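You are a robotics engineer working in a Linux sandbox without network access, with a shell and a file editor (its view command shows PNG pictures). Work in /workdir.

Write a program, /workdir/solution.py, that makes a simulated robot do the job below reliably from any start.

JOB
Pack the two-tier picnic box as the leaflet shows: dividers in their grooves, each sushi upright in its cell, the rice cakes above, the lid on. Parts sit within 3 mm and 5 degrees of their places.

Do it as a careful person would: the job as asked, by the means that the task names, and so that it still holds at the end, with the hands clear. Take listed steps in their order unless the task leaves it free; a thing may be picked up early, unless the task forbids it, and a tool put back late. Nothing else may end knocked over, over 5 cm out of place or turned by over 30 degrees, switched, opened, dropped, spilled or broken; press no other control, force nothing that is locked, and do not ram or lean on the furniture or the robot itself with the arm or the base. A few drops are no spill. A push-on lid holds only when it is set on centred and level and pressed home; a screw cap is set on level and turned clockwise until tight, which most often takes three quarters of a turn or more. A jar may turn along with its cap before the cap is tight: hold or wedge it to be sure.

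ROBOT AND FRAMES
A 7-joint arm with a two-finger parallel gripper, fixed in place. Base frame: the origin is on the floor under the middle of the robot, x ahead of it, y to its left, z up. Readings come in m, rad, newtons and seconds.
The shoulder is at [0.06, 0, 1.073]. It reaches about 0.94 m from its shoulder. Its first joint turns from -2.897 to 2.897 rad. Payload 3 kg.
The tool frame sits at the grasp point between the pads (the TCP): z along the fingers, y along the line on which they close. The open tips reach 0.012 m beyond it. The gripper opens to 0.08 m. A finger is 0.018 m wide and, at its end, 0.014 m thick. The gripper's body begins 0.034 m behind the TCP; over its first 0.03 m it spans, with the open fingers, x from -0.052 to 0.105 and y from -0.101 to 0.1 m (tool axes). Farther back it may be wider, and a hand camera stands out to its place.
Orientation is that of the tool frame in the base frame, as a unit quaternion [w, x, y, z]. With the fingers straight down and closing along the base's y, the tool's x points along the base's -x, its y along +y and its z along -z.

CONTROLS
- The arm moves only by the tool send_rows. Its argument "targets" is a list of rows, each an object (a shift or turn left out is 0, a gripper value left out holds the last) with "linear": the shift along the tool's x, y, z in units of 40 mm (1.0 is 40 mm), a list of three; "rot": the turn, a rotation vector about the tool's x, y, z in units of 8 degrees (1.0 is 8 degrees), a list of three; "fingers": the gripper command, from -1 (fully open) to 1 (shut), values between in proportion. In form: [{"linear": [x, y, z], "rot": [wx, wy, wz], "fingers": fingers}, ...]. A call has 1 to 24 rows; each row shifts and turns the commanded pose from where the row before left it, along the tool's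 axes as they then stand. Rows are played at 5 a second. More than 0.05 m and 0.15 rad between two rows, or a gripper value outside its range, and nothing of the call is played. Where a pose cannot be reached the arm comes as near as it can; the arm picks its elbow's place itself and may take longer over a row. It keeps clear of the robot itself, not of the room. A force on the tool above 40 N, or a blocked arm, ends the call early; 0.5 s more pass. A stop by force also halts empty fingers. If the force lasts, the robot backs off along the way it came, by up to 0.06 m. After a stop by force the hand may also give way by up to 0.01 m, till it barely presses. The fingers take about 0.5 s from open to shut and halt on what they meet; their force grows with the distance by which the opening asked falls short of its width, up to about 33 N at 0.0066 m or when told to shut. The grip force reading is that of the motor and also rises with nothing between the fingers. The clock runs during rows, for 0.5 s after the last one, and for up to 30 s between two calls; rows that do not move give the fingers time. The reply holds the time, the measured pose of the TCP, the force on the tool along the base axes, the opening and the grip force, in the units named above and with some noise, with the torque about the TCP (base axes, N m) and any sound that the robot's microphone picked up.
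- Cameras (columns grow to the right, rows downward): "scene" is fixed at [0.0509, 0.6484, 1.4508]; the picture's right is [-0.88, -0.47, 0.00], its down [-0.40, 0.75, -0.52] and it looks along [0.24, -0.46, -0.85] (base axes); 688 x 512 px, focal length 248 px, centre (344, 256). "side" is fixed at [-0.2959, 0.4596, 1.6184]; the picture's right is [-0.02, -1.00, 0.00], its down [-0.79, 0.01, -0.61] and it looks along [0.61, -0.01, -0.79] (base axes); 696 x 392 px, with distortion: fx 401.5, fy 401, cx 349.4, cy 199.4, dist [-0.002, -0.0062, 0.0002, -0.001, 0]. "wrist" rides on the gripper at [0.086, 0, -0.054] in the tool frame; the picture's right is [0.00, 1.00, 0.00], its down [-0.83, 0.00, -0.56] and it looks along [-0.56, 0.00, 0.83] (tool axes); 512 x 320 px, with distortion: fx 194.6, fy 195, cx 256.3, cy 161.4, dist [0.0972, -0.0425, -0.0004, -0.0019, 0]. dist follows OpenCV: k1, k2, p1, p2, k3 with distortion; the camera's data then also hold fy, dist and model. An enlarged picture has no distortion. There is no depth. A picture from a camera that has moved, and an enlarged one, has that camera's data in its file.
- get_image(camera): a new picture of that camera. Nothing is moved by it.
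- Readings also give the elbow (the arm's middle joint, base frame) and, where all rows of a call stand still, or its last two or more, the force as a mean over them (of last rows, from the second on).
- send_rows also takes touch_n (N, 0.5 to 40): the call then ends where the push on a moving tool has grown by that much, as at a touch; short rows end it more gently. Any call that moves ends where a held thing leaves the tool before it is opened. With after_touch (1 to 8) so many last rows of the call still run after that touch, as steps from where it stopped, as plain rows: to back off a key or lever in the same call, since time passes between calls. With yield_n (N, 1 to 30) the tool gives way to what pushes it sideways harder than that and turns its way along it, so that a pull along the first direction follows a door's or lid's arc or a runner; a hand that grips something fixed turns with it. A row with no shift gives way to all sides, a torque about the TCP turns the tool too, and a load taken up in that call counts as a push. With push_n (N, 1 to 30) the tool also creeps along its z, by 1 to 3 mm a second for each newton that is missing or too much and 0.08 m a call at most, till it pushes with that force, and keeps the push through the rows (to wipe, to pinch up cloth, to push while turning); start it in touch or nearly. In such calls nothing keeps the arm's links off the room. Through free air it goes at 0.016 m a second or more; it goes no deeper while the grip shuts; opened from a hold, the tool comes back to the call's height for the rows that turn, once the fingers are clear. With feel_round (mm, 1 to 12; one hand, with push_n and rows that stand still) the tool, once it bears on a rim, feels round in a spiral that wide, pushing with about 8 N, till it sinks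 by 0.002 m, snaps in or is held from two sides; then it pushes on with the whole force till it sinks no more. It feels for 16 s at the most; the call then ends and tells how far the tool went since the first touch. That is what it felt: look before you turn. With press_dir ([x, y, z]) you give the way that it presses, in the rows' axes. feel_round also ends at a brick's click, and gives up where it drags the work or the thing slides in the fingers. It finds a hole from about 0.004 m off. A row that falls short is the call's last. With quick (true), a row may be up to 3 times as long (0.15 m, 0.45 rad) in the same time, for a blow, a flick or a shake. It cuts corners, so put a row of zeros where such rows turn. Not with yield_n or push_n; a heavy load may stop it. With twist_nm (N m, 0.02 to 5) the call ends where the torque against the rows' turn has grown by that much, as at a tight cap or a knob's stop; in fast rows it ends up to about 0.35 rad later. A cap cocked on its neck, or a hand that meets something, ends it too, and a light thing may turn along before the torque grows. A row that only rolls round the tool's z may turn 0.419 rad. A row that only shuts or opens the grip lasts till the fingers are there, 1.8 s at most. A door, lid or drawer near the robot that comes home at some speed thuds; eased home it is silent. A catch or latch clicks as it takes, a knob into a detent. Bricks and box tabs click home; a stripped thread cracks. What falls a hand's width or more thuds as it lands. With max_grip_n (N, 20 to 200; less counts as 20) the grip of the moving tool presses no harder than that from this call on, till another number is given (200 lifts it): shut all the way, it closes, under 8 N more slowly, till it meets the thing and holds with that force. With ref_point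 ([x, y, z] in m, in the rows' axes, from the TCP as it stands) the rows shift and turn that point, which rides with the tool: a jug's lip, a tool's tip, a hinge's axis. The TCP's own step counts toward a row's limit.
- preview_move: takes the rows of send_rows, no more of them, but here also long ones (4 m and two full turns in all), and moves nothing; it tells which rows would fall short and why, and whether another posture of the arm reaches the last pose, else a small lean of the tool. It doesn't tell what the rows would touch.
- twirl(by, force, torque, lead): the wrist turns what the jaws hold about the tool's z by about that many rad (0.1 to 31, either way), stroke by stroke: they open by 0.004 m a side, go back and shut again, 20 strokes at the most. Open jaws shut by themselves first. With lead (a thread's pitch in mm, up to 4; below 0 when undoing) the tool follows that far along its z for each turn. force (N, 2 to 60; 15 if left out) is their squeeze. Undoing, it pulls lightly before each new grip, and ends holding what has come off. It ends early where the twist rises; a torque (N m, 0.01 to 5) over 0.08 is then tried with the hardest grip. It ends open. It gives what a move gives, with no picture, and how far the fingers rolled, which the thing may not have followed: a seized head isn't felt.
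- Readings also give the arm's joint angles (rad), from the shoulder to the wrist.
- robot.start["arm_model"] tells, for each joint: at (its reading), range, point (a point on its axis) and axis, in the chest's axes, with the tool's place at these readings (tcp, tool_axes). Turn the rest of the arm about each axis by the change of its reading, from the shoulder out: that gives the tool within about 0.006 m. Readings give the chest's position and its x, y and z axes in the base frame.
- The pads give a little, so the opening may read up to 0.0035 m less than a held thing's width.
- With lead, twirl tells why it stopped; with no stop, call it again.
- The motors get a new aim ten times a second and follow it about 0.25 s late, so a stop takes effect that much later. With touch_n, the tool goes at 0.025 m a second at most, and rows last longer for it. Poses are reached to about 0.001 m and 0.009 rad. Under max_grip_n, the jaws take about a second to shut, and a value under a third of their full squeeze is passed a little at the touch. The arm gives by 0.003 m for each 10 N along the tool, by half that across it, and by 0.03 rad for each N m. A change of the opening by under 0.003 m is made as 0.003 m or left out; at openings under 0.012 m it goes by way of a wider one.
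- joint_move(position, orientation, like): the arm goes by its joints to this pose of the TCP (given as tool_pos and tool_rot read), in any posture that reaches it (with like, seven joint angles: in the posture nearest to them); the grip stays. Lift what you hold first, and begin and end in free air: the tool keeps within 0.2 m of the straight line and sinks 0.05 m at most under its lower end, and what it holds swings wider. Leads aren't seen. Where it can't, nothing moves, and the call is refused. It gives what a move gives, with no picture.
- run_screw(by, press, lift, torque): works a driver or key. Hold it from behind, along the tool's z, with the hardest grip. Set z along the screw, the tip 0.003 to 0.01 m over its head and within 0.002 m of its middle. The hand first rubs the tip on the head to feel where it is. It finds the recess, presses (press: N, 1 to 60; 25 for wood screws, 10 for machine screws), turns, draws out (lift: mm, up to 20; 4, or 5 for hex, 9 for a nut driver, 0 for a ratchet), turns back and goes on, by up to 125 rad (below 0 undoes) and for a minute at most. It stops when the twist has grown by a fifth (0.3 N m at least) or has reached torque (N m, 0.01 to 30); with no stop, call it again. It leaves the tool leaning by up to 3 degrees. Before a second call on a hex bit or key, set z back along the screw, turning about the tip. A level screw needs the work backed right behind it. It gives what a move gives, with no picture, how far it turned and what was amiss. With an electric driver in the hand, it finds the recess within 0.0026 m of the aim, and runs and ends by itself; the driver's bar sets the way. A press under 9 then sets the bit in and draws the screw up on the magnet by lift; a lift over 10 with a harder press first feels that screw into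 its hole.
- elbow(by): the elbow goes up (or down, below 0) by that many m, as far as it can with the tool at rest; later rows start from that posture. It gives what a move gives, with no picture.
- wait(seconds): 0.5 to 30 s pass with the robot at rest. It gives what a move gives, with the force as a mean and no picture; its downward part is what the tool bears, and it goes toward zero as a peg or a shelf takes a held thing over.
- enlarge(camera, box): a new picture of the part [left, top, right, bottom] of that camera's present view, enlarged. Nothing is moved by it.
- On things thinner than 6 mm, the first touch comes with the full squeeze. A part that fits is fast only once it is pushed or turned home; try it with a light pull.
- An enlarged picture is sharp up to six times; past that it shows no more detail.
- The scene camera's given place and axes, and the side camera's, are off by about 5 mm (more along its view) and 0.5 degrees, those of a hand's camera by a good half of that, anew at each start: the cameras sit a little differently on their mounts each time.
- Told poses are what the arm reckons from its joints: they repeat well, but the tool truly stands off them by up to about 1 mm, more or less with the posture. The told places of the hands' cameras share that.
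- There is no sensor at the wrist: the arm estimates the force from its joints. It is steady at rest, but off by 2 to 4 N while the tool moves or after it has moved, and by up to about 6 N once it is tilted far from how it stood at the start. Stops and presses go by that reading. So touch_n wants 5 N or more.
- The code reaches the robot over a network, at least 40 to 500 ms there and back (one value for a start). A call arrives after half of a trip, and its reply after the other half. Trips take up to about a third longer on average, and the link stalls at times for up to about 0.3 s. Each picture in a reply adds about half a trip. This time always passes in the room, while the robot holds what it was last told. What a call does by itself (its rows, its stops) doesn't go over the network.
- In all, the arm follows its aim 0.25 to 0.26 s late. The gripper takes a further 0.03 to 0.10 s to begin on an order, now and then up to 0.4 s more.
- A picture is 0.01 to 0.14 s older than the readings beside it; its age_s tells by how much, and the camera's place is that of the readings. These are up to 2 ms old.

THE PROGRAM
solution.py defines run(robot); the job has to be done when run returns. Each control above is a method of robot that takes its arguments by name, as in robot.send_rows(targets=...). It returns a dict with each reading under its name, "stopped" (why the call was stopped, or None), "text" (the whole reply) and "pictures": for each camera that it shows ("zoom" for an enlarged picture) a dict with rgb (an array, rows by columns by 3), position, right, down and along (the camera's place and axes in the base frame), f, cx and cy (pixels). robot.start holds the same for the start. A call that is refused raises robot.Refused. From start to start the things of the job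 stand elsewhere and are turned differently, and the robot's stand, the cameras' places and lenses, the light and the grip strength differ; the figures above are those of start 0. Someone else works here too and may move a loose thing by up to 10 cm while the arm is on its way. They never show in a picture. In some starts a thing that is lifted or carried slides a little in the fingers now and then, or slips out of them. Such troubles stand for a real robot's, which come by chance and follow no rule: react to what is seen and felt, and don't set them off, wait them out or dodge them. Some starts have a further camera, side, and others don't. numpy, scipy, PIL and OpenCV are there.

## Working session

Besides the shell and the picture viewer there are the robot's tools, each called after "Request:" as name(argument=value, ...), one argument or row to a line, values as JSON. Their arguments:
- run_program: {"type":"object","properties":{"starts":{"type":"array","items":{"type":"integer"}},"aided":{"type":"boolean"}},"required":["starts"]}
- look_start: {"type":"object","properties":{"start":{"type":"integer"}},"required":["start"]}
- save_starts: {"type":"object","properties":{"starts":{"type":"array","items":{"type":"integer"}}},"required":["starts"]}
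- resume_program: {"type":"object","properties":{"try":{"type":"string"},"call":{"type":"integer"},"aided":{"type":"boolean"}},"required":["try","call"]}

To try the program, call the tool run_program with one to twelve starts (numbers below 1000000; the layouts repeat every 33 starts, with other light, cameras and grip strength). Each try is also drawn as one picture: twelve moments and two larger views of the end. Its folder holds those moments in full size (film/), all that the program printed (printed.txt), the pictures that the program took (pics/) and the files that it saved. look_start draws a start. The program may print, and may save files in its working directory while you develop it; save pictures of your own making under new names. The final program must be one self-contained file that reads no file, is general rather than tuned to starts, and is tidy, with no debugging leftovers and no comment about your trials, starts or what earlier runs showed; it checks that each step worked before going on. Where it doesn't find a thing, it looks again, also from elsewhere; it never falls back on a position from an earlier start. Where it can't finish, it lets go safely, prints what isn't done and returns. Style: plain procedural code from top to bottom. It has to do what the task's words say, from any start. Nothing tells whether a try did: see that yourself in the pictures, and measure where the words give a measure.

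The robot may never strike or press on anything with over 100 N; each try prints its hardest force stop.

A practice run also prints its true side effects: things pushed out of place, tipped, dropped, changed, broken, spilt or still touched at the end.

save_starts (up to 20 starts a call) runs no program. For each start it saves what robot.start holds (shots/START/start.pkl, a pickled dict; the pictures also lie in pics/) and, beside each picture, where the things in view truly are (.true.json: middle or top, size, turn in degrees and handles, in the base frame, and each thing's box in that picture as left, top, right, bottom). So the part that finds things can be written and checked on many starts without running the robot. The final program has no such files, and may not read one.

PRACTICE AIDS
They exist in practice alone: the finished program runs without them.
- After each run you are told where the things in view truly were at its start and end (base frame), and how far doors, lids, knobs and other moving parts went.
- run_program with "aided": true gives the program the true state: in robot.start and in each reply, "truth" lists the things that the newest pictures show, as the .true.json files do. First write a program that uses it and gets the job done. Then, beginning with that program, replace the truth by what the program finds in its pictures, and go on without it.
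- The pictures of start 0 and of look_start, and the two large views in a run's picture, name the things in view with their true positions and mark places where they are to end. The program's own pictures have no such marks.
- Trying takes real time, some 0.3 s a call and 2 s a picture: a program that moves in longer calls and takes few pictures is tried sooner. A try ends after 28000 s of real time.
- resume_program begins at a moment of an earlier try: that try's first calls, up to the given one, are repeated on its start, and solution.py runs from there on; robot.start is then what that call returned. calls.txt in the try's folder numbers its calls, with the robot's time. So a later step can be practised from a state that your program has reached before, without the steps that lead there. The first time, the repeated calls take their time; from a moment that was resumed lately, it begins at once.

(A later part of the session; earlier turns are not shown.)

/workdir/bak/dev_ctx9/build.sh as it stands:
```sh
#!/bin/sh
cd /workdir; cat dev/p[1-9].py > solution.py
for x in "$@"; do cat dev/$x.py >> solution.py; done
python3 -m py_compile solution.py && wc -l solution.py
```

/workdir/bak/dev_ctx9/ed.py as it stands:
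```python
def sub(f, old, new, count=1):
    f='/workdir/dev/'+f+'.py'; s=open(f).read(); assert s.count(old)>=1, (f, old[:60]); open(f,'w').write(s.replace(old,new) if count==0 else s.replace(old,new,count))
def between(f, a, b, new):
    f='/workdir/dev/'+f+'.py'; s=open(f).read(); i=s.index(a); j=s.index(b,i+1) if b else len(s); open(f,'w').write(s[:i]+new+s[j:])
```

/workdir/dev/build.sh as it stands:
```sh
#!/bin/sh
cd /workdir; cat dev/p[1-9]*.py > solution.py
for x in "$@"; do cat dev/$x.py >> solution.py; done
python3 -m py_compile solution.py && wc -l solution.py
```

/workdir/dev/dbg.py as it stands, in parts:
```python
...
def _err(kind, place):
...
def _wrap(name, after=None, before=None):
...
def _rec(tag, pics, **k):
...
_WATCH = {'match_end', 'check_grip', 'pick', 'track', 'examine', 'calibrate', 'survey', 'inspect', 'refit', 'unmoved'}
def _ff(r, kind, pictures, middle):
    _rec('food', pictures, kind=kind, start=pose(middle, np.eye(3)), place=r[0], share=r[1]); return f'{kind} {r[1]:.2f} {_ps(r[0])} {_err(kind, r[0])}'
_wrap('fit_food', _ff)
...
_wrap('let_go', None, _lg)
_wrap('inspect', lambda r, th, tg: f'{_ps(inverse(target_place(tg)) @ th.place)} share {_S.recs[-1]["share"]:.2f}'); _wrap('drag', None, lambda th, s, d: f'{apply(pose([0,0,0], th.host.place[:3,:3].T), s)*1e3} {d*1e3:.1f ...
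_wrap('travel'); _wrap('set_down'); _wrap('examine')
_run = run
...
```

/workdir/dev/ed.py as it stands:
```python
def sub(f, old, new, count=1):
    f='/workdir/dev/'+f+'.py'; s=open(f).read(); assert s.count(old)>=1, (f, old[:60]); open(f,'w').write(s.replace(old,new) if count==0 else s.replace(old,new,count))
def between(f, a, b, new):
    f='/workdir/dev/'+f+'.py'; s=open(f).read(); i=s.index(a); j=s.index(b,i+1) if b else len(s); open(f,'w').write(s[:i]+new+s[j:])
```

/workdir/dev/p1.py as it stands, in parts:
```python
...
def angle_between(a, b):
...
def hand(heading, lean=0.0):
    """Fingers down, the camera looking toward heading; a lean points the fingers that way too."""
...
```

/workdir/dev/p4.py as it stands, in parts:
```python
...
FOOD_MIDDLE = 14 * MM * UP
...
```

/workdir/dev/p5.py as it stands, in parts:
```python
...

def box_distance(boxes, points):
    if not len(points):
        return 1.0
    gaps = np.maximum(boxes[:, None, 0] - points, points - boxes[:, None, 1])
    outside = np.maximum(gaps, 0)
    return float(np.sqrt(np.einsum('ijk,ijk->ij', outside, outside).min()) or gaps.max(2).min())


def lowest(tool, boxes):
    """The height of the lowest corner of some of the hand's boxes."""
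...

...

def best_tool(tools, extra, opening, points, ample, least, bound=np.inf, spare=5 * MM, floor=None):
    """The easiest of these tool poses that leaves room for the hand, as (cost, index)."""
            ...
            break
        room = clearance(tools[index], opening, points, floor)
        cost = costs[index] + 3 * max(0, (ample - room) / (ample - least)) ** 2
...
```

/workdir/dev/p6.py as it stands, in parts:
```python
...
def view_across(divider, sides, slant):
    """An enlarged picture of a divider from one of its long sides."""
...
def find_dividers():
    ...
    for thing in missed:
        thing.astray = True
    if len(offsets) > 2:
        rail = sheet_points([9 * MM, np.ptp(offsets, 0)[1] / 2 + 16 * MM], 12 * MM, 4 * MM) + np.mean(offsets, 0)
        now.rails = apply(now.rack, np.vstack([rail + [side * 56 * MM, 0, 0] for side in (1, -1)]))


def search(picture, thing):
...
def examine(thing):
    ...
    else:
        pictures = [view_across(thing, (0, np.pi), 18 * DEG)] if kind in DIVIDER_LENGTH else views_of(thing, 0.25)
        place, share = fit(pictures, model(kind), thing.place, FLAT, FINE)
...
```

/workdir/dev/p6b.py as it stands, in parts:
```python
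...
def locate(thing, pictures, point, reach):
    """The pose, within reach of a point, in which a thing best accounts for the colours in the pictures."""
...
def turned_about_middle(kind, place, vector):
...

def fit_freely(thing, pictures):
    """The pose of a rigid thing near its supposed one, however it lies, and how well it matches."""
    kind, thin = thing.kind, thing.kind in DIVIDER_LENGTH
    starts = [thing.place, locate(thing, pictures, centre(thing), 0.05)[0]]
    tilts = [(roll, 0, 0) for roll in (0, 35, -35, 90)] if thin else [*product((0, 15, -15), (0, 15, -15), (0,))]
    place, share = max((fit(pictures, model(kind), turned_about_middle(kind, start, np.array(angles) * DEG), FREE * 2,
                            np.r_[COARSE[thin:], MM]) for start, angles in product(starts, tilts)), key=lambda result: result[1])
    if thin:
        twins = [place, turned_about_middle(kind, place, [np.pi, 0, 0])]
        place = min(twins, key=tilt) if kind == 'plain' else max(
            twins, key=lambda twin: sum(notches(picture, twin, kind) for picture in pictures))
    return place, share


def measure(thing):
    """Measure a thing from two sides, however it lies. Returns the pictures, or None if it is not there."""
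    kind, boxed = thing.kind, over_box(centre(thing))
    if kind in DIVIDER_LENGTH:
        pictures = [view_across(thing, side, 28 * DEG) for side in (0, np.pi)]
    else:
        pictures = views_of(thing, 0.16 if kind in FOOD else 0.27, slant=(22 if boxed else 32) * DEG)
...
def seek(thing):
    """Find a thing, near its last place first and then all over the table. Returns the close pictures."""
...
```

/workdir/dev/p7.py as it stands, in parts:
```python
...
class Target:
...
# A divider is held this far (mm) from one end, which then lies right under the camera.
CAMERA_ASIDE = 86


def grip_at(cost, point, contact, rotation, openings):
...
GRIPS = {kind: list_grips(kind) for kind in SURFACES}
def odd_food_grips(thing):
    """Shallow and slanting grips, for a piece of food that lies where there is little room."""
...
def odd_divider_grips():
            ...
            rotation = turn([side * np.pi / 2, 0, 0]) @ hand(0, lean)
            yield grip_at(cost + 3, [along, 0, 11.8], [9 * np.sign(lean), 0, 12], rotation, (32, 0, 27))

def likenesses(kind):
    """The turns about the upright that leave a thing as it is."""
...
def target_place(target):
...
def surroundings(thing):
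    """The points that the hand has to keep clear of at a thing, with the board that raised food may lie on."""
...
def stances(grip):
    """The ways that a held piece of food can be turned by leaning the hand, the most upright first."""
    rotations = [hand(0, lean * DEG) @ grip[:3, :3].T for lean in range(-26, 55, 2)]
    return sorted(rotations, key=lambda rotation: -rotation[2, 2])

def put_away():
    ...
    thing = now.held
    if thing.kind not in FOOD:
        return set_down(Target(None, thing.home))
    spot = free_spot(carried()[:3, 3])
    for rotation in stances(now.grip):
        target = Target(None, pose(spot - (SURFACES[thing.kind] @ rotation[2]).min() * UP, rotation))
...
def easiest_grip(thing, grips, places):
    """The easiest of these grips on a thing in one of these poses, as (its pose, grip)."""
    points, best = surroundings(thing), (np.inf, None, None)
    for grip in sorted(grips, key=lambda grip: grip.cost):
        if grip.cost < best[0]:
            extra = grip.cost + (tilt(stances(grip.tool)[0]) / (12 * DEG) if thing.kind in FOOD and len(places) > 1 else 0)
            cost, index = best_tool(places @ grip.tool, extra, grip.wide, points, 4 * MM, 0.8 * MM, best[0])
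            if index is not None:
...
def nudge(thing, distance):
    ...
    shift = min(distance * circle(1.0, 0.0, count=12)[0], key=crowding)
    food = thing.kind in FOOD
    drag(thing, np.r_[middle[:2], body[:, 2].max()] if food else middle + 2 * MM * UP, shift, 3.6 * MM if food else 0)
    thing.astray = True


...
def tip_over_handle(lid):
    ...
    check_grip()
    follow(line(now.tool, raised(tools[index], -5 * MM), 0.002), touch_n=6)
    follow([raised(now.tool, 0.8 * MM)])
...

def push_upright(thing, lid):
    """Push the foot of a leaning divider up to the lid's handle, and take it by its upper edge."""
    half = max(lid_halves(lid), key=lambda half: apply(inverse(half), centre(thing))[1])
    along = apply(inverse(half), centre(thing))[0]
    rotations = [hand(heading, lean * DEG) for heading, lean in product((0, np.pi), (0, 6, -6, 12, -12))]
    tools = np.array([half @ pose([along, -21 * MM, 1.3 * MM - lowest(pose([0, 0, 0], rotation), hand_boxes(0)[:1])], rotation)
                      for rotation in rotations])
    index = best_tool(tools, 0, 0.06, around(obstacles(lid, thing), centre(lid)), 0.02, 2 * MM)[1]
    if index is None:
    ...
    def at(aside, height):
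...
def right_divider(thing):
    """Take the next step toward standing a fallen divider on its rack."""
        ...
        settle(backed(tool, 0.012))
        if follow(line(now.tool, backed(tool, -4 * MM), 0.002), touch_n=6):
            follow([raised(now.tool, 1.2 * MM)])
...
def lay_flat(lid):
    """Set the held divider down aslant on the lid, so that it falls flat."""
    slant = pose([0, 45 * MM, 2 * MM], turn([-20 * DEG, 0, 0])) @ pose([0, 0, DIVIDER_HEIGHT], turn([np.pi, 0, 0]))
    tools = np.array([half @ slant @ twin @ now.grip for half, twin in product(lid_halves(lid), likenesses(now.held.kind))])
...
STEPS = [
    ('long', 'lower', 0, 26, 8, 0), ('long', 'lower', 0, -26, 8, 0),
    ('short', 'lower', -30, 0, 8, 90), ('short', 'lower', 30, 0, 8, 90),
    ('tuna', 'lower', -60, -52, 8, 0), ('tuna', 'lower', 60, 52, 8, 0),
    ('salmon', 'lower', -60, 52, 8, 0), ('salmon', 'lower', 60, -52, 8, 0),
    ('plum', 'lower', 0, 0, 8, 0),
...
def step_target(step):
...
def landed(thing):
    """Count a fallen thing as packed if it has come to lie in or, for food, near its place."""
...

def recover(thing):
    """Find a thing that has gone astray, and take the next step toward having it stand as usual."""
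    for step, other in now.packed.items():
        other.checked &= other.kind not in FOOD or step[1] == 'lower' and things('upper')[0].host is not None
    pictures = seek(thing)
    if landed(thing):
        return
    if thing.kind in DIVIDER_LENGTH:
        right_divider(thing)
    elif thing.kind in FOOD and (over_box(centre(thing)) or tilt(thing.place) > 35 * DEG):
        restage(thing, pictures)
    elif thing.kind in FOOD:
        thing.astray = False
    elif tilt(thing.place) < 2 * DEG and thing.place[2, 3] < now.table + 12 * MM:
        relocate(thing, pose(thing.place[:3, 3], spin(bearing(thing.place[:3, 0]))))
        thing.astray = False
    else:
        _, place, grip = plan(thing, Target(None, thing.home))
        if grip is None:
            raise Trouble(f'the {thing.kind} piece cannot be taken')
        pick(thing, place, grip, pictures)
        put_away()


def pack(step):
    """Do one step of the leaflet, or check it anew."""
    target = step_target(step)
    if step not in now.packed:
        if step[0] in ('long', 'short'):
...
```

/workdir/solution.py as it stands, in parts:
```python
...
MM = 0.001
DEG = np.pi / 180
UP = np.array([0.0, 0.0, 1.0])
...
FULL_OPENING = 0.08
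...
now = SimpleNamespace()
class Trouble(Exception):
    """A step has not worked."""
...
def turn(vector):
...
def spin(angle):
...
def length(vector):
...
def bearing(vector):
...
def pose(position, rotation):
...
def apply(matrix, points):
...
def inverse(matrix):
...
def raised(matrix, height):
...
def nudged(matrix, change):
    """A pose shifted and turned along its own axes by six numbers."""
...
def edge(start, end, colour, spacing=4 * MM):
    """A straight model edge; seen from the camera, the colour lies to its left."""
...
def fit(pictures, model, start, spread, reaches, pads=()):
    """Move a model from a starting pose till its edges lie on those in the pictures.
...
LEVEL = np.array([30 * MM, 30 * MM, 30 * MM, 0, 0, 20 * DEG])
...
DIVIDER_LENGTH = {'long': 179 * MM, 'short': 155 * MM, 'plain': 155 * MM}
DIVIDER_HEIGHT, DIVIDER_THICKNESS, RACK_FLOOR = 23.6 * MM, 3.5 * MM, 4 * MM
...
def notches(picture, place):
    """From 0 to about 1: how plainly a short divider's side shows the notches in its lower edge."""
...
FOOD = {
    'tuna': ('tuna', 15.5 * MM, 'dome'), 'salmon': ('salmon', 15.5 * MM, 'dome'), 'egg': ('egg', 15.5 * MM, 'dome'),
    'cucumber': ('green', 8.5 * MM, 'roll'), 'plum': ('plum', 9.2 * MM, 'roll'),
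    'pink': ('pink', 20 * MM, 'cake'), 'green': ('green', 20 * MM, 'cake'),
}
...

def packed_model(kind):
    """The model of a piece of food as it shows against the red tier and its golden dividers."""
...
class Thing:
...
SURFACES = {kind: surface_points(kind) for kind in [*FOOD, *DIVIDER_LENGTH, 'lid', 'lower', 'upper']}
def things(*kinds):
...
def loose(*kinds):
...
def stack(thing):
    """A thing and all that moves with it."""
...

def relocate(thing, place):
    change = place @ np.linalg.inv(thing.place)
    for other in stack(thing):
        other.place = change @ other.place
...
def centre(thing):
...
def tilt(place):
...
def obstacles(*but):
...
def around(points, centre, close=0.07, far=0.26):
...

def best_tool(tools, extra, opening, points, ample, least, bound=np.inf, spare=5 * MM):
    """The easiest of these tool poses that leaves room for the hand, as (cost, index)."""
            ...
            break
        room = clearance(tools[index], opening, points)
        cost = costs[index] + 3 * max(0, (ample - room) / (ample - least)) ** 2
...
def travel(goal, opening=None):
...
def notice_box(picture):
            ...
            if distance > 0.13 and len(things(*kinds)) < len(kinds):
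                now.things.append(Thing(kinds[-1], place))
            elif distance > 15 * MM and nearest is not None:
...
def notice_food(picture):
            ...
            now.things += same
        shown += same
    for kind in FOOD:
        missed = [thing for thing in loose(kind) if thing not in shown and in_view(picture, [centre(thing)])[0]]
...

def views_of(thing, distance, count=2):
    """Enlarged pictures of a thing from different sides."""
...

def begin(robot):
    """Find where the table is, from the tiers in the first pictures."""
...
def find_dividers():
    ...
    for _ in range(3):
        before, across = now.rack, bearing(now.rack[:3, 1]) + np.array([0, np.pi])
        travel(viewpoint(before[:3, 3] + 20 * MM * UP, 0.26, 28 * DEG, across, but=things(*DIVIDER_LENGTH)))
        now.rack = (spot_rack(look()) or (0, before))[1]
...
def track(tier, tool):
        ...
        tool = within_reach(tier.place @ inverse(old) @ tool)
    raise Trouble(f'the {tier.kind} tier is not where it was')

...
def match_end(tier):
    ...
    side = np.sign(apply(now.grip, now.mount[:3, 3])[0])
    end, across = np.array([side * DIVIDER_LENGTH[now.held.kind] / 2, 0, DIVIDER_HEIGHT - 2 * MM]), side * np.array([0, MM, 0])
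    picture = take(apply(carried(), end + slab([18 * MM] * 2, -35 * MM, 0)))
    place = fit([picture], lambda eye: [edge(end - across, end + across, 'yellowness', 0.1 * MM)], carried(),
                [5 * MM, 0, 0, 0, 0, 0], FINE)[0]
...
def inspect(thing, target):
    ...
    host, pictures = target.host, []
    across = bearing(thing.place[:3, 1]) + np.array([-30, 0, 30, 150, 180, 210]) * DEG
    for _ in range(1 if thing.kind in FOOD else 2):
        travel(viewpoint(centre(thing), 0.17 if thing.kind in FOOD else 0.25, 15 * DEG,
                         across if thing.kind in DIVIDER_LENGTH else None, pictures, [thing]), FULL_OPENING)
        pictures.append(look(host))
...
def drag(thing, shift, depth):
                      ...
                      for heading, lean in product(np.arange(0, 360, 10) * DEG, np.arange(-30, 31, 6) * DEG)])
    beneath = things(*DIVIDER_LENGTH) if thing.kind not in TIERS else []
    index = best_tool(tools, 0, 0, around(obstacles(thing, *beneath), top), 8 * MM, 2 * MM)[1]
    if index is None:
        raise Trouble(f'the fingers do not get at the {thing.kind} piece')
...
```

```bash
cd /workdir && cat > tmp/e5.py <<'E'
import sys; sys.path.insert(0,'/workdir/dev')
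from ed import *
sub('p5',"def best_tool(tools, extra, opening, points, ample, least, bound=np.inf, spare=5 * MM, floor=None):","def best_tool(tools, extra, opening, points, ample, least, bound=np.inf, spare=5 * MM):")
sub('p5',"room = clearance(tools[index], opening, points, floor)","room = clearance(tools[index], opening, points)")
between('p6','def views_of','def begin','''def across(divider, spread=(0,)):
    """Headings from which a divider is seen from its long sides."""
    return bearing(divider.place[:3, 0]) + np.add.outer([90, -90], spread).ravel() * DEG


def views_of(thing, distance, count=2, slant=32 * DEG, headings=None, margin=14 * MM):
    """Enlarged pictures of a thing from different sides."""
    pictures = []
    for _ in range(count):
        travel(viewpoint(centre(thing), distance, slant, headings, pictures, stack(thing)), FULL_OPENING)
        pictures.append(look(thing, margin))
    return pictures


''')
sub('p6',"[view_across(thing, (0, np.pi), 18 * DEG)] if kind in DIVIDER_LENGTH","views_of(thing, 0.2, 1, 18 * DEG, across(thing), 10 * MM) if kind in DIVIDER_LENGTH")
sub('p6',"before, across = now.rack, bearing(now.rack[:3, 1]) + np.array([0, np.pi])","before, headings = now.rack, bearing(now.rack[:3, 1]) + np.array([0, np.pi])")
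sub('p6',"28 * DEG, across, but","28 * DEG, headings, but")
sub('p7',"""    across = bearing(thing.place[:3, 1]) + np.array([-30, 0, 30, 150, 180, 210]) * DEG
""","""    headings = across(thing, (-30, 0, 30)) if thing.kind in DIVIDER_LENGTH else None
""")
sub('p7',"""                         across if thing.kind in DIVIDER_LENGTH else None, pictures, [thing]), FULL_OPENING)""","""                         headings, pictures, [thing]), FULL_OPENING)""")
sub('p7',"""    end, across = np.array([side * DIVIDER_LENGTH[now.held.kind] / 2, 0, DIVIDER_HEIGHT - 2 * MM]), side * np.array([0, MM, 0])""","""    end, half = np.array([side * DIVIDER_LENGTH[now.held.kind] / 2, 0, DIVIDER_HEIGHT - 2 * MM]), side * np.array([0, MM, 0])""")
sub('p7',"edge(end - across, end + across,","edge(end - half, end + half,")
sub('p6b',"[view_across(thing, side, 28 * DEG) for side in (0, np.pi)]","views_of(thing, 0.2, 3, 26 * DEG, across(thing, (0, -20, 20)), 25 * MM)")
between('p6b','def fit_freely','def measure','''def fit_freely(thing, pictures):
    """The pose of a rigid thing near its supposed one, however it lies, and how well it matches."""
    kind, thin = thing.kind, thing.kind in DIVIDER_LENGTH

    def best(starts):
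        return max((fit(pictures, model(kind), start, 2 * FREE, np.r_[COARSE[thin:], MM]) for start in starts),
                   key=lambda result: result[1])

    tilts = product((0, 35, -35, 90), [0]) if thin else product((0, 15, -15), repeat=2)
    starts = thing.place, locate(thing, pictures, centre(thing), 0.05)[0]
    place, share = best(turned_about_middle(kind, start, np.array([*angles, 0]) * DEG) for start, angles in product(starts, tilts))
    if thin:
        place, share = best(nudged(place, [along * MM, 0, 0, 0, 0, 0]) for along in (0, -15, 15, -30, 30))
        twins = [place, turned_about_middle(kind, place, [np.pi, 0, 0])]
        place = min(twins, key=tilt) if kind == 'plain' else max(
            twins, key=lambda twin: sum(notches(picture, twin, kind) for picture in pictures))
    return place, share


''')
sub('p6',"""        shown += same
""","""        for thing in set(same) & set(loose(kind)) if length(middle - eye) < 0.25 else ():
            thing.place = pose(thing.place[:3, 3] + (middle - centre(thing)) * [1, 1, 0], thing.place[:3, :3])
        shown += same
""")
sub('p6',"now.things.append(Thing(kinds[-1], place))","now.things.append(Thing(kinds[-1], place, home=place))")
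sub('p6',"""    raise Trouble(f'the {tier.kind} tier is not where it was')""","""    tier.astray = True
    raise Trouble(f'the {tier.kind} tier is not where it was')""")
sub('p7',"[9 * np.sign(lean), 0, 12], rotation, (32, 0, 27))","[9 * np.sign(lean), 0, 14.5], rotation, (32, 0, 27))")
sub('p7',"backed(tool, -4 * MM), 0.002)","backed(tool, -7 * MM), 0.002)")
sub('p7',"raised(tools[index], -5 * MM), 0.002)","raised(tools[index], -9 * MM), 0.002)")
sub('p7',"""    beneath = things(*DIVIDER_LENGTH) if thing.kind not in TIERS else []
    points = around(obstacles(thing, *beneath), top)
    index = best_tool(tools, 0, 0, np.vstack([points, points - shift]), 8 * MM, MM, floor=now.table - depth)[1]""",
"""    beneath = things(*DIVIDER_LENGTH) if thing.host is not None and thing.kind not in TIERS else []
    points = around(obstacles(thing, *beneath), top)
    index = best_tool(tools, 0, 0, np.vstack([points, points - shift]), 8 * MM, MM)[1]""")
sub('p7',"""    food = thing.kind in FOOD
    drag(thing, np.r_[middle[:2], body[:, 2].max()] if food else middle + 2 * MM * UP, shift, 3.6 * MM if food else 0)
    thing.astray = True
""","""    thing.astray = True
    if thing.kind in FOOD:
        drag(thing, np.r_[middle[:2], body[:, 2].max()], shift, 3.6 * MM)
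    else:
        drag(thing, middle + 3 * MM * UP + 0.3 * shift, shift, 0)
""")
sub('p7',"""    index = best_tool(tools, 0, 0.06, around(obstacles(lid, thing), centre(lid)), 0.02, 2 * MM)[1]""","""    points = around(obstacles(lid, thing), centre(lid))
    index = best_tool(tools, 0, 0.06, np.vstack([points, points - 28 * MM * half[:3, 1]]), 0.02, 2 * MM)[1]""")
sub('p7',"turn([-20 * DEG, 0, 0]))","turn([-14 * DEG, 0, 0]))")
sub('p7',"""        push_upright(thing, lid)
        return put_away()
""","""        push_upright(thing, lid)
        return put_away()
    roll = np.arctan2(thing.place[2, 1], thing.place[2, 2])
    if abs(abs(roll) - np.pi / 2) < 15 * DEG:
        thing.place = turned_about_middle(thing.kind, thing.place, [np.sign(roll) * np.pi / 2 - roll, 0, 0])
""")
sub('p7',"""    if thing.kind not in FOOD:
        return set_down(Target(None, thing.home))
""","""    if thing.kind not in FOOD:
        set_down(Target(None, thing.home))
        return find_dividers() if thing.kind in DIVIDER_LENGTH else None
""")
between('p7','def recover','def pack','''def recover(thing):
    """Find a thing that has gone astray, and take the next step toward having it stand as usual."""
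    last, pictures = centre(thing), seek(thing)
    placed, close = landed(thing), min(length((point - centre(things('lower')[0]))[:2]) for point in (last, centre(thing))) < 0.17
    if close and (thing.kind in FOOD or not placed):
        for (kind, tier, *_), other in now.packed.items():
            other.checked &= kind not in FOOD or tier == 'lower' and things('upper')[0].host is not None
    if placed:
        return
    if thing.kind in DIVIDER_LENGTH:
        right_divider(thing)
    elif thing.kind in FOOD and (over_box(centre(thing)) or tilt(thing.place) > 35 * DEG):
        restage(thing, pictures)
    elif thing.kind in FOOD:
        thing.astray = False
    elif thing.host is not None or tilt(thing.place) < 2 * DEG and thing.place[2, 3] < now.table + 12 * MM:
        level = pose(thing.place[:3, 3], spin(bearing(thing.place[:3, 0])))
        relocate(thing, fit(pictures, model(thing.kind), level, LEVEL, FINE)[0])
        thing.astray = False
    else:
        _, place, grip = plan(thing, Target(None, thing.home))
        if grip is None:
            raise Trouble(f'the {thing.kind} piece cannot be taken')
        pick(thing, place, grip, pictures)
        put_away()


''')
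sub('p6b',"""    relocate(thing, place)
    return pictures
""","""    relocate(thing, place if kind in FOOD else facing(place, thing.place[:3, 1]))
    return pictures
""")
sub('p6b',"""            relocate(thing, place)
            close""","""            relocate(thing, place if thing.kind in FOOD else facing(place, thing.place[:3, 1]))
            close""")
sub('dbg',"""_wrap('drag', None, lambda th, s, d: f'{apply(pose([0,0,0], th.host.place[:3,:3].T), s)*1e3} {d*1e3:.1f}')""","""_wrap('drag', None, lambda th, t, s, d: f'{s*1e3} {d*1e3:.1f}')""")
sub('dbg',"def _ff(r, kind, pictures, middle):","def _ff(r, kind, pictures, middle, boxed):")
sub('dbg',"place=r[0], share=r[1]); return f'{kind} {r[1]:.2f}","place=r[0], share=r[1], boxed=boxed, things=_things()); return f'{kind} {r[1]:.2f}")
sub('dbg',"_wrap('travel');","""def _things(): return [(t.kind, t.place.copy(), t.astray) for t in now.things]
def _lo(r, th, pictures, point, reach):
    _rec('locate', pictures, kind=th.kind, start=pose(point, np.eye(3)), reach=reach, place=r[0], share=r[1], things=_things()); return f'{th.kind} {r[1]:.2f} {_ps(r[0])} {_err(th.kind, r[0])}'
def _fr(r, th, pictures):
    _rec('free', pictures, kind=th.kind, start=th.place, place=r[0], share=r[1], things=_things()); return f'{th.kind} {r[1]:.2f} {_ps(r[0])} {_err(th.kind, r[0])}'
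def _where(th):
    t = things('lower')[0]; c = apply(inverse(t.place), centre(th)) * 1e3
    return f'{th.kind} t{tilt(th.place) / DEG:.0f} ' + (f'tier{np.round(c).astype(int)}' if np.all(np.abs(c[:2]) < 100) else f'{"box" if over_box(centre(th)) and th.kind not in BOX else "table"} z{c[2]:.0f}')
_wrap('locate', _lo); _wrap('fit_freely', _fr); _wrap('seek', lambda r, th: _where(th)); _wrap('landed', lambda r, th: r)
_wrap('easiest_grip', lambda r, *a: f'{r[1].cost:.1f} hold {r[1].hold*1e3:.1f} {_gs(r[1].tool)} world {_gs(r[0] @ r[1].tool)}' if r[1] else None)
for _n in ('tip_over_handle', 'push_upright', 'lay_flat', 'nudge', 'give_up'): _wrap(_n, None, lambda *a: '')
_wrap('overlap', None); _wrap('advance'); _wrap('drop_held', None, lambda: now.held.kind)
_wrap('travel');""")
open('/workdir/dev/sm.py','w').write('''# sm.py [-q] RUN... : one line per placing (-q: only lines with events)
import sys,re
quiet='-q' in sys.argv
def flush(out):
    if not quiet or re.search('!!|restage|square|POSTURE|SHORT|STOP|SOUND|Trace',out): print(re.sub(r'\\s+',' ',out).replace('[ ','[').replace('the ','').replace(' piece',''))
for run in [a for a in sys.argv[1:] if a!='-q']:
    print('##',run); out=''
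    for l in open(f'/workdir/runs/{run}/log.txt'):
        b=l[l.index(']')+1:].strip() if l.startswith('[') else l.strip(); s=''; at=(re.search(r'c\\d+ p\\d+',l) or [''])[0]
        if b.startswith('pack ='): flush(out); out=at+' '+b.split("'")[1]
        elif b.startswith('plan ->') and not quiet: s='|'+re.sub(r' at .*worldlean','/',b[8:]).split('(')[0].replace('lean ','').replace('/ ','/') if out.count('|')<3 else ''
        elif b.startswith('fit check_grip') and not quiet: s='g'+re.search(r'share (\\S+)',b).group(1)[1:]
        elif b.startswith('unmoved -> False'): s='MOVED'
        elif b.startswith('EXP INJECT'): s='INJ'
        elif b.startswith('EXP'): s=b
        elif b.startswith('drag ['): s='drag'
        elif b.startswith('seek ->'): s='<'+at.split()[1]+' '+b[8:b.rindex('(')].strip()+'>'
        elif b.startswith('landed -> True'): s='landed'
        elif b.startswith('easiest_grip -> None'): s='nogrip'
        elif b.startswith(('fit_food','fit_freely')) and float(b.split()[3])<0.55: s='bad'+b.split()[3][1:]
        elif b.startswith(('restage','square_up','put_away','tip_over','push_up','lay_flat','nudge','give_up','POSTURE','SHORT')) and 'TROUBLE' not in b: s=b[:30]
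        elif b.startswith('STOP') and 'touch' not in b and 'left the tool' not in b: s=b[:70]
        elif b.startswith('let_go') and not quiet: s='let'+re.search(r'\\[.*?\\]',b).group(0)
        elif b.startswith('inspect ->') and not quiet: s='=>'+b[11:b.rindex(' ',0,b.index(' y')-2)]+'] '+b.split('share')[1].split()[0][1:]
        elif b.startswith('advance TROUBLE'): s='!!'+at.split()[0]+b[15:]+';'
        elif 'Traceback' in b or 'Error' in b or b.startswith('END'): s='!! '+b
        if s: out+=' '+s
    flush(out)
''')
E
python3 tmp/e5.py; dev/build.sh dbg inj; cat tmp/t20.py | head -30; python3 -m pyflakes solution.py 2>&1 | head
```

```text
2411 solution.py
import sys; sys.path.insert(0,'dev')
t0=__import__('time').time()
from off import *
print('load',time.time()-t0,{k:len(v) for k,v in GRIPS.items()})
def world(s):
    st,th=load_start(s); keep(st); now.shoulder=np.array(st['chest position'])+st['arm_model']['point'][0]; now.table=.74; now.held=None; now.things=[]
    for t in th:
        k=[k for k in SURFACES if k in t['name']]
        if not k or any(length(centre(o)-t['centre'])<.01 for o in now.things): continue
        k=k[0]; now.things.append(Thing(k,pose(np.array(t['centre'])-extent(k).mean(0),spin(t['yaw']*DEG))))
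    pl=things('plain')[0]; lg=things('long')[0]; P=facing(pl.place,centre(lg)-centre(pl)); O=P@pose([0,.233,-.004],np.eye(3))
    u,v=np.meshgrid(np.arange(-.23,.23,.008),np.arange(0,.31,.008)); u=u.ravel(); v=v.ravel()
    now.leaflet=apply(O,np.c_[u,.14+v*.5,v*.866]); rail=sheet_points([9*MM,72*MM],16*MM,4*MM)
    now.rails=apply(O,np.vstack([rail+[sd*.056,-.177,0] for sd in(1,-1)]))
    lo=things('lower')[0]; lo.place=facing(lo.place,centre(lo)-now.shoulder)
if __name__=='__main__':
  for s in map(int,sys.argv[1:]):
    world(s); o=[]; t0=time.time(); d=length((centre(things('lower')[0])-now.shoulder)[:2])
    for st in STEPS:
        tg=step_target(st); k=st[0]
        if not loose(k): now.things.append(Thing(k,pose(now.shoulder*[1,1,0]+[.45,-.3,.74],np.eye(3))))
        th=min(loose(k),key=lambda t:length(centre(t)-now.shoulder)); c,p,g=plan(th,tg)
        o.append(f"{k[:2]}{c:.1f}"+(f"/{np.degrees(angle_between(g.tool[:3,2],-UP)):.0f}" if g else ''))
        th.place=target_place(tg); th.host=tg.host
    print(s,f'd{d:.3f}',*o,f'{time.time()-t0:.0f}s',flush=True)
python3.13: No module named pyflakes
```

```bash
cd /workdir && cat > tmp/t35.py <<'E'
exec(open('tmp/t20.py').read().split("if __name__")[0].replace("print('load'","(0,"))
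rng=np.random.default_rng(0)
res={}
for s in (1,4,13):
    world(s)
    for st in STEPS[:4]:
        th=loose(st[0])[0]; tg=step_target(st); th.place=target_place(tg); th.host=tg.host
    lo=things('lower')[0]; t0=time.time()
    for kind,tl in (('tuna',0),('tuna',68),('tuna',127),('tuna',165),('plum',0),('plum',90)):
        for cell in ((0,0),(60,0),(0,-52),(60,52),(-60,-52)):
            R=spin(rng.uniform(0,6.3))@turn([0,tl*DEG,0]); z=8*MM-(SURFACES[kind]@R[2]).min(); off=rng.uniform(-1,1,2)*[9,6]
            mid=R@FOOD_MIDDLE; th=Thing(kind,lo.place@pose([(cell[0]+off[0])*MM-mid[0],(cell[1]+off[1])*MM-mid[1],z],R)); now.things.append(th)
            p,g=easiest_grip(th,GRIPS[kind],th.place@likenesses(kind)); how='R'
            if g is None: p,g=easiest_grip(th,odd_food_grips(th),th.place[None]); how='o'
            res.setdefault((kind,tl),[]).append(f"{how}{g.cost:.0f}/{np.degrees(angle_between((p@g.tool)[:3,2],-UP)):.0f}" if g else '-'); now.things.remove(th)
    print((time.time()-t0)/30)
for k,v in res.items(): print(k,*v)
E
python3 tmp/t35.py
```

```text
Traceback (most recent call last):
  File "/workdir/tmp/t35.py", line 1, in <module>
    exec(open('tmp/t20.py').read().split("if __name__")[0].replace("print('load'","(0,"))
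    ~~~~^^^^^^^^^^^^^^^^^^^^^^^^^^^^^^^^^^^^^^^^^^^^^^^^^^^^^^^^^^^^^^^^^^^^^^^^^^^^^^^^^
  File "<string>", line 4
    (0,,time.time()-t0,{k:len(v) for k,v in GRIPS.items()})
       ^
SyntaxError: invalid syntax
```

```bash
cd /workdir && sed -i '1s/.replace(.*$/)/' tmp/t35.py && python3 tmp/t35.py
```

```text
Still running in the background as job /tmp/bash_jobs.1000/362c068eb65b (pid 8755).
```

```bash
cat /tmp/bash_jobs.1000/362c068eb65b/stdout; kill -- -$(cat /tmp/bash_jobs.1000/362c068eb65b/pid); cd /workdir; sed -i 's/for s in (1,4,13)/for s in (1,)/; s/for kind,tl in (.*):$/for kind,tl in (("tuna",127),):/' tmp/t35.py; timeout 200 python3 -m cProfile -s cumtime tmp/t35.py | head -24 | cut -c1-130
```

```text
load 0.9585385322570801 {'tuna': 270, 'salmon': 270, 'egg': 270, 'cucumber': 270, 'plum': 270, 'pink': 270, 'green': 270, 'long': 
1.4101178089777628
('tuna', 127) - - - - -
         13006444 function calls (12941443 primitive calls) in 43.268 seconds

   Ordered by: cumulative time

   ncalls  tottime  percall  cumtime  percall filename:lineno(function)
    889/1    0.023    0.000   43.274   43.274 {built-in method builtins.exec}
        1    0.001    0.001   43.274   43.274 t35.py:1(<module>)
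       10    0.067    0.007   42.300    4.230 sol:1888(easiest_grip)
    15236    0.107    0.000   39.806    0.003 sol:941(best_tool)
    31106    1.536    0.000   37.096    0.001 sol:916(clearance)
    33257    7.060    0.000   30.545    0.001 sol:902(box_distance)
   764561   22.415    0.000   22.415    0.000 {method 'reduce' of 'numpy.ufunc' objects}
    72961    0.030    0.000   20.393    0.000 {method 'max' of 'numpy.ndarray' objects}
    72961    0.017    0.000   20.364    0.000 _methods.py:41(_amax)
    61578    0.773    0.000    4.214    0.000 sol:124(wrist_state)
    33257    0.016    0.000    2.892    0.000 einsumfunc.py:1057(einsum)
    33257    2.876    0.000    2.876    0.000 {built-in method numpy._core._multiarray_umath.c_einsum}
    76814    0.823    0.000    2.659    0.000 numeric.py:1556(cross)
    15236    0.333    0.000    2.564    0.000 sol:930(strain)
   169812    0.565    0.000    2.081    0.000 _linalg.py:2623(norm)
       82    0.003    0.000    1.867    0.023 __init__.py:1(<module>)
```

```bash
cd /workdir && cat > tmp/e6.py <<'E'
import sys; sys.path.insert(0,'/workdir/dev')
from ed import *
between('p5','def box_distance','def lowest','''def box_distance(boxes, points):
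    """The least distance of some points from some boxes; below zero where a point lies inside one."""
    gaps = [np.maximum(boxes[:, :1, axis] - along, along - boxes[:, 1:, axis]) for axis, along in enumerate(points.T.copy())]
    deepest = np.maximum(np.maximum(gaps[0], gaps[1]), gaps[2]).min(initial=1)
    return float(deepest if deepest <= 0 else np.sqrt(sum(np.maximum(gap, 0) ** 2 for gap in gaps).min(initial=1)))


''')
sub('p7',"""    points, best = surroundings(thing), (np.inf, None, None)
    for grip in sorted(grips, key=lambda grip: grip.cost):
        if grip.cost < best[0]:
            extra = grip.cost + (tilt(stances(grip.tool)[0]) / (12 * DEG) if thing.kind in FOOD and len(places) > 1 else 0)
""","""    points, best = surroundings(thing), (np.inf, None, None)
    for grip in sorted(grips, key=lambda grip: grip.cost):
        if grip.cost < best[0]:
            extra = grip.cost + (tilt(stances(grip.tool)[0]) / (12 * DEG) if len(places) > 1 else 0)
""")
sub('p7',"""    rotations = [hand(0, lean * DEG) @ grip[:3, :3].T for lean in range(-26, 55, 2)]
    return sorted(rotations, key=lambda rotation: -rotation[2, 2])""","""    return sorted(LEANS @ grip[:3, :3].T, key=lambda rotation: -rotation[2, 2])""")
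sub('p7',"CAMERA_ASIDE = 86\n","CAMERA_ASIDE = 86\nLEANS = np.array([hand(0, lean * DEG) for lean in range(-26, 55, 2)])\n")
E
python3 tmp/e6.py; sed -i 's/for kind,tl in (.*):$/for kind,tl in (("tuna",0),("tuna",68),("tuna",127),("plum",0),("plum",90)):/' tmp/t35.py; timeout 400 python3 tmp/t35.py
cat > dev/x15.py <<'E'
_INJ.rate = {'food': 0.45, 'div': 0.0, 'lid': 1.0, 'upper': 0.7}; _SPAN = (0.05, 0.75)
E
dev/build.sh dbg inj x15
```

```text
load 0.5895452499389648 {'tuna': 270, 'salmon': 270, 'egg': 270, 'cucumber': 270, 'plum': 270, 'pink': 270, 'green': 270, 'long': 8, 'short': 8, 'plain': 8, 'lid': 18, 'lower': 90, 'upper': 90}
1.7590012311935426
('tuna', 0) - - - - -
('tuna', 68) - - - - -
('tuna', 127) - - - - -
('plum', 0) - - - - -
('plum', 90) o5/0 o6/0 - - o6/0
2411 solution.py
```

```bash
cd /workdir && cat > dev/x15.py <<'E'
_INJ.rate = {'food': 0.45, 'div': 0.0, 'lid': 1.0, 'upper': 0.7}
_pick2 = pick
def pick(thing, *a):
    global _SPAN
    _SPAN = (0.05, 0.5) if thing.kind in FOOD and thing.kind not in ('pink', 'green') else (0.2, 1.0)
    return _pick2(thing, *a)
E
dev/build.sh dbg inj x15
```

```text
2416 solution.py
```

Request:
run_program(
  starts=[1,4,9,13,45],
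  aided=true,
)

```text
start 1: the program ran to its end; ended at 2490 s after 1240 calls; force stops 0; side effects: pb salmon0 on the floor; picture: runs/038_start1/film.png
truly, at the start (base frame, m): lower tier middle [0.548, 0.336, 0.767], turned -45.0 degrees; upper tier middle [0.775, 0.144, 0.765], turned -36.0 degrees; picnic box lid middle [0.39, 0.513, 0.754], turned -45.0 degrees; long notched divider middle [0.463, 0.25, 0.756], turned -45.0 degrees; long notched divider middle [0.443, 0.23, 0.756], turned -45.0 degrees; short notched divider middle [0.423, 0.211, 0.756], turned -45.0 degrees; short notched divider middle [0.403, 0.191, 0.756], turned -45.0 degrees; plain divider middle [0.383, 0.171, 0.756], turned -45.0 degrees; salmon sushi middle [0.279, 0.244, 0.754], turned -139.0 degrees; salmon sushi middle [0.134, 0.621, 0.754], turned -92.0 degrees; tuna sushi middle [0.083, 0.433, 0.754], turned 29.0 degrees; tuna sushi middle [0.236, 0.482, 0.764], turned 151.0 degrees; egg sushi middle [0.06, 0.545, 0.754], turned -128.0 degrees; egg sushi middle [0.325, 0.29, 0.764], turned 148.0 degrees; cucumber roll middle [0.243, 0.655, 0.753], turned 113.0 degrees; cucumber roll middle [0.145, 0.407, 0.759], turned -17.0 degrees
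truly, at the end (base frame, m): lower tier middle [0.548, 0.336, 0.767], turned -45.0 degrees; upper tier middle [0.775, 0.144, 0.765], turned -36.0 degrees; picnic box lid middle [0.39, 0.513, 0.754], turned -45.0 degrees; long notched divider middle [0.53, 0.317, 0.762], turned -45.0 degrees; long notched divider middle [0.567, 0.354, 0.762], turned -45.0 degrees; short notched divider middle [0.57, 0.315, 0.762], turned 45.0 degrees; short notched divider middle [0.527, 0.357, 0.762], turned 45.0 degrees; plain divider middle [0.383, 0.171, 0.756], turned -45.0 degrees; salmon sushi middle [0.224, 0.131, 0.016], turned 161.0 degrees; salmon sushi middle [0.542, 0.416, 0.764], turned -26.0 degrees; tuna sushi middle [0.47, 0.34, 0.764], turned 29.0 degrees; tuna sushi middle [0.627, 0.33, 0.764], turned 109.0 degrees; egg sushi middle [0.06, 0.545, 0.754], turned -128.0 degrees; egg sushi middle [0.325, 0.29, 0.764], turned 148.0 degrees; cucumber roll middle [0.243, 0.655, 0.753], turned 113.0 degrees; cucumber roll middle [0.142, 0.407, 0.759], turned -16.0 degrees
Trying again: the tuna piece is not in the fingers.
Trying again: the salmon piece is not in the fingers.
Trying again: the salmon piece is not in the fingers.
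Trying again: the salmon piece is not where it was.
Trying again: the salmon piece is not to be found.
Trying again: the salmon piece is not to be found.
Trying again: the salmon piece is not to be found.
Trying again: the salmon piece is not to be found.
Trying again: the salmon piece is not to be found.
Trying again: the salmon piece is not to be found.
Trying again: the salmon piece is not to be found.
Trying again: the salmon piece is not to be found.
Trying again: the salmon piece is not to be found.
Trying again: the salmon piece is not to be found.
Stopped: the salmon piece is not to be found. Not done: salmon, plum, cucumber, cucumber, egg, egg, upper, plain, pink, pink, green, green, lid.

start 4: the program ran to its end; ended at 2299 s after 1193 calls; force stops 0; side effects: none; picture: runs/038_start4/film.png
truly, at the start (base frame, m): lower tier middle [0.537, 0.396, 0.767], turned 111.0 degrees; upper tier middle [0.712, 0.209, 0.765], turned 133.0 degrees; picnic box lid middle [0.381, 0.572, 0.754], turned -144.0 degrees; long notched divider middle [0.427, 0.286, 0.756], turned -45.0 degrees; long notched divider middle [0.407, 0.266, 0.756], turned -45.0 degrees; short notched divider middle [0.387, 0.246, 0.756], turned -45.0 degrees; short notched divider middle [0.368, 0.226, 0.756], turned -45.0 degrees; plain divider middle [0.348, 0.206, 0.756], turned -45.0 degrees; salmon sushi middle [0.038, 0.601, 0.754], turned -16.0 degrees; salmon sushi middle [0.195, 0.403, 0.764], turned -112.0 degrees; tuna sushi middle [0.151, 0.37, 0.754], turned 127.0 degrees; tuna sushi middle [0.114, 0.677, 0.754], turned -51.0 degrees; egg sushi middle [0.309, 0.361, 0.764], turned 26.0 degrees; egg sushi middle [0.254, 0.649, 0.754], turned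 83.0 degrees; cucumber roll middle [0.206, 0.304, 0.753], turned 156.0 degrees; cucumber roll middle [0.137, 0.445, 0.763], turned 63.0 degrees
truly, at the end (base frame, m): lower tier middle [0.539, 0.397, 0.767], turned 111.0 degrees; upper tier middle [0.712, 0.209, 0.765], turned 133.0 degrees; picnic box lid middle [0.381, 0.572, 0.754], turned -144.0 degrees; long notched divider middle [0.515, 0.387, 0.762], turned -69.0 degrees; long notched divider middle [0.564, 0.406, 0.762], turned -69.0 degrees; short notched divider middle [0.551, 0.369, 0.762], turned 21.0 degrees; short notched divider middle [0.529, 0.425, 0.762], turned 21.0 degrees; plain divider middle [0.348, 0.206, 0.756], turned -45.0 degrees; salmon sushi middle [0.566, 0.47, 0.764], turned -80.0 degrees; salmon sushi middle [0.105, 0.617, 0.755], turned -45.0 degrees; tuna sushi middle [0.471, 0.435, 0.764], turned 96.0 degrees; tuna sushi middle [0.608, 0.36, 0.764], turned -116.0 degrees; egg sushi middle [0.312, 0.354, 0.764], turned 27.0 degrees; egg sushi middle [0.254, 0.649, 0.754], turned 83.0 degrees; cucumber roll middle [0.206, 0.304, 0.753], turned 156.0 degrees; cucumber roll middle [0.139, 0.437, 0.763], turned 62.0 degrees
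Trying again: the tuna piece is not in the fingers.
Trying again: the salmon piece is not in the fingers.
Trying again: the salmon piece is not in the fingers.
Trying again: the salmon piece is not where it was.
Trying again: the salmon piece is not to be found.
Trying again: the salmon piece is not to be found.
Trying again: the salmon piece is not to be found.
Trying again: the salmon piece is not to be found.
Trying again: the salmon piece is not to be found.
Trying again: the salmon piece is not to be found.
Trying again: the salmon piece is not to be found.
Trying again: the salmon piece is not to be found.
Trying again: the salmon piece is not to be found.
Trying again: the salmon piece is not to be found.
Stopped: the salmon piece is not to be found. Not done: salmon, plum, cucumber, cucumber, egg, egg, upper, plain, pink, pink, green, green, lid.

start 9: the program ran to its end; ended at 2328 s after 1383 calls; force stops 0; side effects: none; picture: runs/038_start9/film.png
truly, at the start (base frame, m): lower tier middle [0.583, 0.3, 0.767], turned -45.0 degrees; upper tier middle [0.793, 0.154, 0.765], turned -44.0 degrees; picnic box lid middle [0.417, 0.488, 0.754], turned -47.0 degrees; long notched divider middle [0.498, 0.215, 0.756], turned -45.0 degrees; long notched divider middle [0.478, 0.195, 0.756], turned -45.0 degrees; short notched divider middle [0.458, 0.175, 0.756], turned -45.0 degrees; short notched divider middle [0.438, 0.155, 0.756], turned -45.0 degrees; plain divider middle [0.419, 0.136, 0.756], turned -45.0 degrees; salmon sushi middle [0.307, 0.598, 0.754], turned 50.0 degrees; salmon sushi middle [0.144, 0.537, 0.754], turned -29.0 degrees; tuna sushi middle [0.388, 0.33, 0.764], turned -78.0 degrees; tuna sushi middle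 [0.204, 0.318, 0.754], turned 44.0 degrees; egg sushi middle [0.248, 0.481, 0.764], turned -165.0 degrees; egg sushi middle [0.286, 0.229, 0.754], turned -164.0 degrees; cucumber roll middle [0.3, 0.416, 0.763], turned 30.0 degrees; cucumber roll middle [0.134, 0.38, 0.753], turned 104.0 degrees
truly, at the end (base frame, m): lower tier middle [0.584, 0.301, 0.767], turned -45.0 degrees; upper tier middle [0.583, 0.302, 0.814], turned -45.0 degrees; picnic box lid middle [0.417, 0.488, 0.754], turned -47.0 degrees; long notched divider middle [0.565, 0.283, 0.762], turned -45.0 degrees; long notched divider middle [0.602, 0.32, 0.762], turned -45.0 degrees; short notched divider middle [0.605, 0.281, 0.762], turned 45.0 degrees; short notched divider middle [0.562, 0.323, 0.762], turned 45.0 degrees; plain divider middle [0.583, 0.302, 0.809], turned 45.0 degrees; salmon sushi middle [0.588, 0.221, 0.764], turned -107.0 degrees; salmon sushi middle [0.578, 0.381, 0.764], turned -122.0 degrees; tuna sushi middle [0.663, 0.295, 0.764], turned -59.0 degrees; tuna sushi middle [0.505, 0.306, 0.764], turned 59.0 degrees; egg sushi middle [0.619, 0.338, 0.764], turned 1.0 degrees; egg sushi middle [0.545, 0.264, 0.764], turned 98.0 degrees; cucumber roll middle [0.628, 0.258, 0.763], turned -33.0 degrees; cucumber roll middle [0.54, 0.344, 0.763], turned 53.0 degrees
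Trying again: the tuna piece is not in the fingers.
Trying again: the salmon piece is not in the fingers.
Trying again: the plum piece is not in the fingers.
Trying again: the cucumber piece is not in the fingers.
Trying again: the cucumber piece is not in the fingers.
Trying again: the egg piece is not in the fingers.
Trying again: the egg piece is not in the fingers.
Trying again: the upper piece is not in the fingers.
Trying again: the green piece is not in the fingers.
Trying again: the green piece is not where it was.
Trying again: the green piece is not to be found.
Trying again: the green piece is not to be found.
Trying again: the green piece is not to be found.
Trying again: the green piece is not to be found.
Trying again: the green piece is not to be found.
Trying again: the green piece is not to be found.
Trying again: the green piece is not to be found.
Trying again: the green piece is not to be found.
Stopped: the green piece is not to be found. Not done: green, green, lid.

start 13: the program ran to its end; ended at 1603 s after 1091 calls; force stops 0; side effects: none; picture: runs/038_start13/film.png
truly, at the start (base frame, m): lower tier middle [0.619, 0.336, 0.767], turned -45.0 degrees; upper tier middle [0.821, 0.166, 0.765], turned -44.0 degrees; picnic box lid middle [0.453, 0.523, 0.754], turned -47.0 degrees; long notched divider middle [0.533, 0.25, 0.756], turned -45.0 degrees; long notched divider middle [0.513, 0.23, 0.756], turned -45.0 degrees; short notched divider middle [0.494, 0.211, 0.756], turned -45.0 degrees; short notched divider middle [0.474, 0.191, 0.756], turned -45.0 degrees; plain divider middle [0.454, 0.171, 0.756], turned -45.0 degrees; salmon sushi middle [0.234, 0.638, 0.754], turned 150.0 degrees; salmon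 sushi middle [0.388, 0.397, 0.764], turned -165.0 degrees; tuna sushi middle [0.238, 0.37, 0.754], turned -125.0 degrees; tuna sushi middle [0.36, 0.326, 0.764], turned -88.0 degrees; egg sushi middle [0.41, 0.716, 0.754], turned -7.0 degrees; egg sushi middle [0.173, 0.584, 0.754], turned -149.0 degrees; cucumber roll middle [0.294, 0.502, 0.763], turned 65.0 degrees; cucumber roll middle [0.349, 0.238, 0.753], turned 178.0 degrees
truly, at the end (base frame, m): lower tier middle [0.619, 0.336, 0.767], turned -45.0 degrees; upper tier middle [0.62, 0.336, 0.814], turned -45.0 degrees; picnic box lid middle [0.62, 0.334, 0.85], turned -45.0 degrees; long notched divider middle [0.601, 0.318, 0.762], turned -45.0 degrees; long notched divider middle [0.638, 0.355, 0.762], turned -45.0 degrees; short notched divider middle [0.641, 0.315, 0.762], turned 45.0 degrees; short notched divider middle [0.598, 0.358, 0.762], turned 45.0 degrees; plain divider middle [0.62, 0.336, 0.809], turned 45.0 degrees; salmon sushi middle [0.625, 0.255, 0.764], turned -7.0 degrees; salmon sushi middle [0.614, 0.417, 0.764], turned -118.0 degrees; tuna sushi middle [0.539, 0.342, 0.764], turned -146.0 degrees; tuna sushi middle [0.699, 0.33, 0.764], turned -95.0 degrees; egg sushi middle [0.583, 0.3, 0.764], turned 180.0 degrees; egg sushi middle [0.656, 0.372, 0.764], turned 59.0 degrees; cucumber roll middle [0.661, 0.294, 0.763], turned -29.0 degrees; cucumber roll middle [0.577, 0.377, 0.763], turned 170.0 degrees
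Trying again: the salmon piece is not in the fingers.
Trying again: the salmon piece does not sit right.
Trying again: the cucumber piece is not in the fingers.
Trying again: the cucumber piece is not in the fingers.
Trying again: the upper piece is not in the fingers.
Trying again: the pink piece is not where it was.
Trying again: the green piece is not in the fingers.
Trying again: the green piece is not in the fingers.
Trying again: the lid piece is not in the fingers.

start 45: the program ran to its end; ended at 1626 s after 974 calls; force stops 0; side effects: none; picture: runs/038_start45/film.png
truly, at the start (base frame, m): lower tier middle [0.65, 0.415, 0.767], turned -128.0 degrees; upper tier middle [0.853, 0.23, 0.765], turned -25.0 degrees; picnic box lid middle [0.425, 0.629, 0.754], turned 40.0 degrees; long notched divider middle [0.533, 0.321, 0.756], turned -45.0 degrees; long notched divider middle [0.513, 0.301, 0.756], turned -45.0 degrees; short notched divider middle [0.494, 0.281, 0.756], turned -45.0 degrees; short notched divider middle [0.474, 0.262, 0.756], turned -45.0 degrees; plain divider middle [0.454, 0.242, 0.756], turned -45.0 degrees; salmon sushi middle [0.19, 0.579, 0.758], turned 43.0 degrees; salmon sushi middle [0.171, 0.484, 0.754], turned 117.0 degrees; tuna sushi middle [0.15, 0.616, 0.754], turned 165.0 degrees; tuna sushi middle [0.533, 0.519, 0.754], turned -54.0 degrees; egg sushi middle [0.349, 0.762, 0.754], turned -165.0 degrees; egg sushi middle [0.367, 0.346, 0.764], turned -170.0 degrees; cucumber roll middle [0.332, 0.416, 0.763], turned -101.0 degrees; cucumber roll middle [0.256, 0.46, 0.763], turned 84.0 degrees
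truly, at the end (base frame, m): lower tier middle [0.65, 0.415, 0.767], turned -128.0 degrees; upper tier middle [0.65, 0.415, 0.814], turned 52.0 degrees; picnic box lid middle [0.648, 0.415, 0.85], turned 52.0 degrees; long notched divider middle [0.629, 0.431, 0.762], turned 52.0 degrees; long notched divider middle [0.67, 0.4, 0.762], turned 52.0 degrees; short notched divider middle [0.631, 0.392, 0.762], turned -38.0 degrees; short notched divider middle [0.668, 0.439, 0.762], turned -38.0 degrees; plain divider middle [0.649, 0.415, 0.809], turned -38.0 degrees; salmon sushi middle [0.572, 0.399, 0.764], turned 26.0 degrees; salmon sushi middle [0.729, 0.43, 0.764], turned 116.0 degrees; tuna sushi middle [0.646, 0.494, 0.764], turned -179.0 degrees; tuna sushi middle [0.654, 0.336, 0.764], turned 91.0 degrees; egg sushi middle [0.609, 0.447, 0.764], turned 111.0 degrees; egg sushi middle [0.69, 0.384, 0.764], turned 141.0 degrees; cucumber roll middle [0.686, 0.463, 0.763], turned -121.0 degrees; cucumber roll middle [0.613, 0.368, 0.763], turned 77.0 degrees
Trying again: the tuna piece is not in the fingers.
Trying again: the plum piece is not in the fingers.
Trying again: the cucumber piece is not in the fingers.
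Trying again: the egg piece is not in the fingers.
Trying again: the pink piece is not in the fingers.
Trying again: the lid piece is not in the fingers.
```

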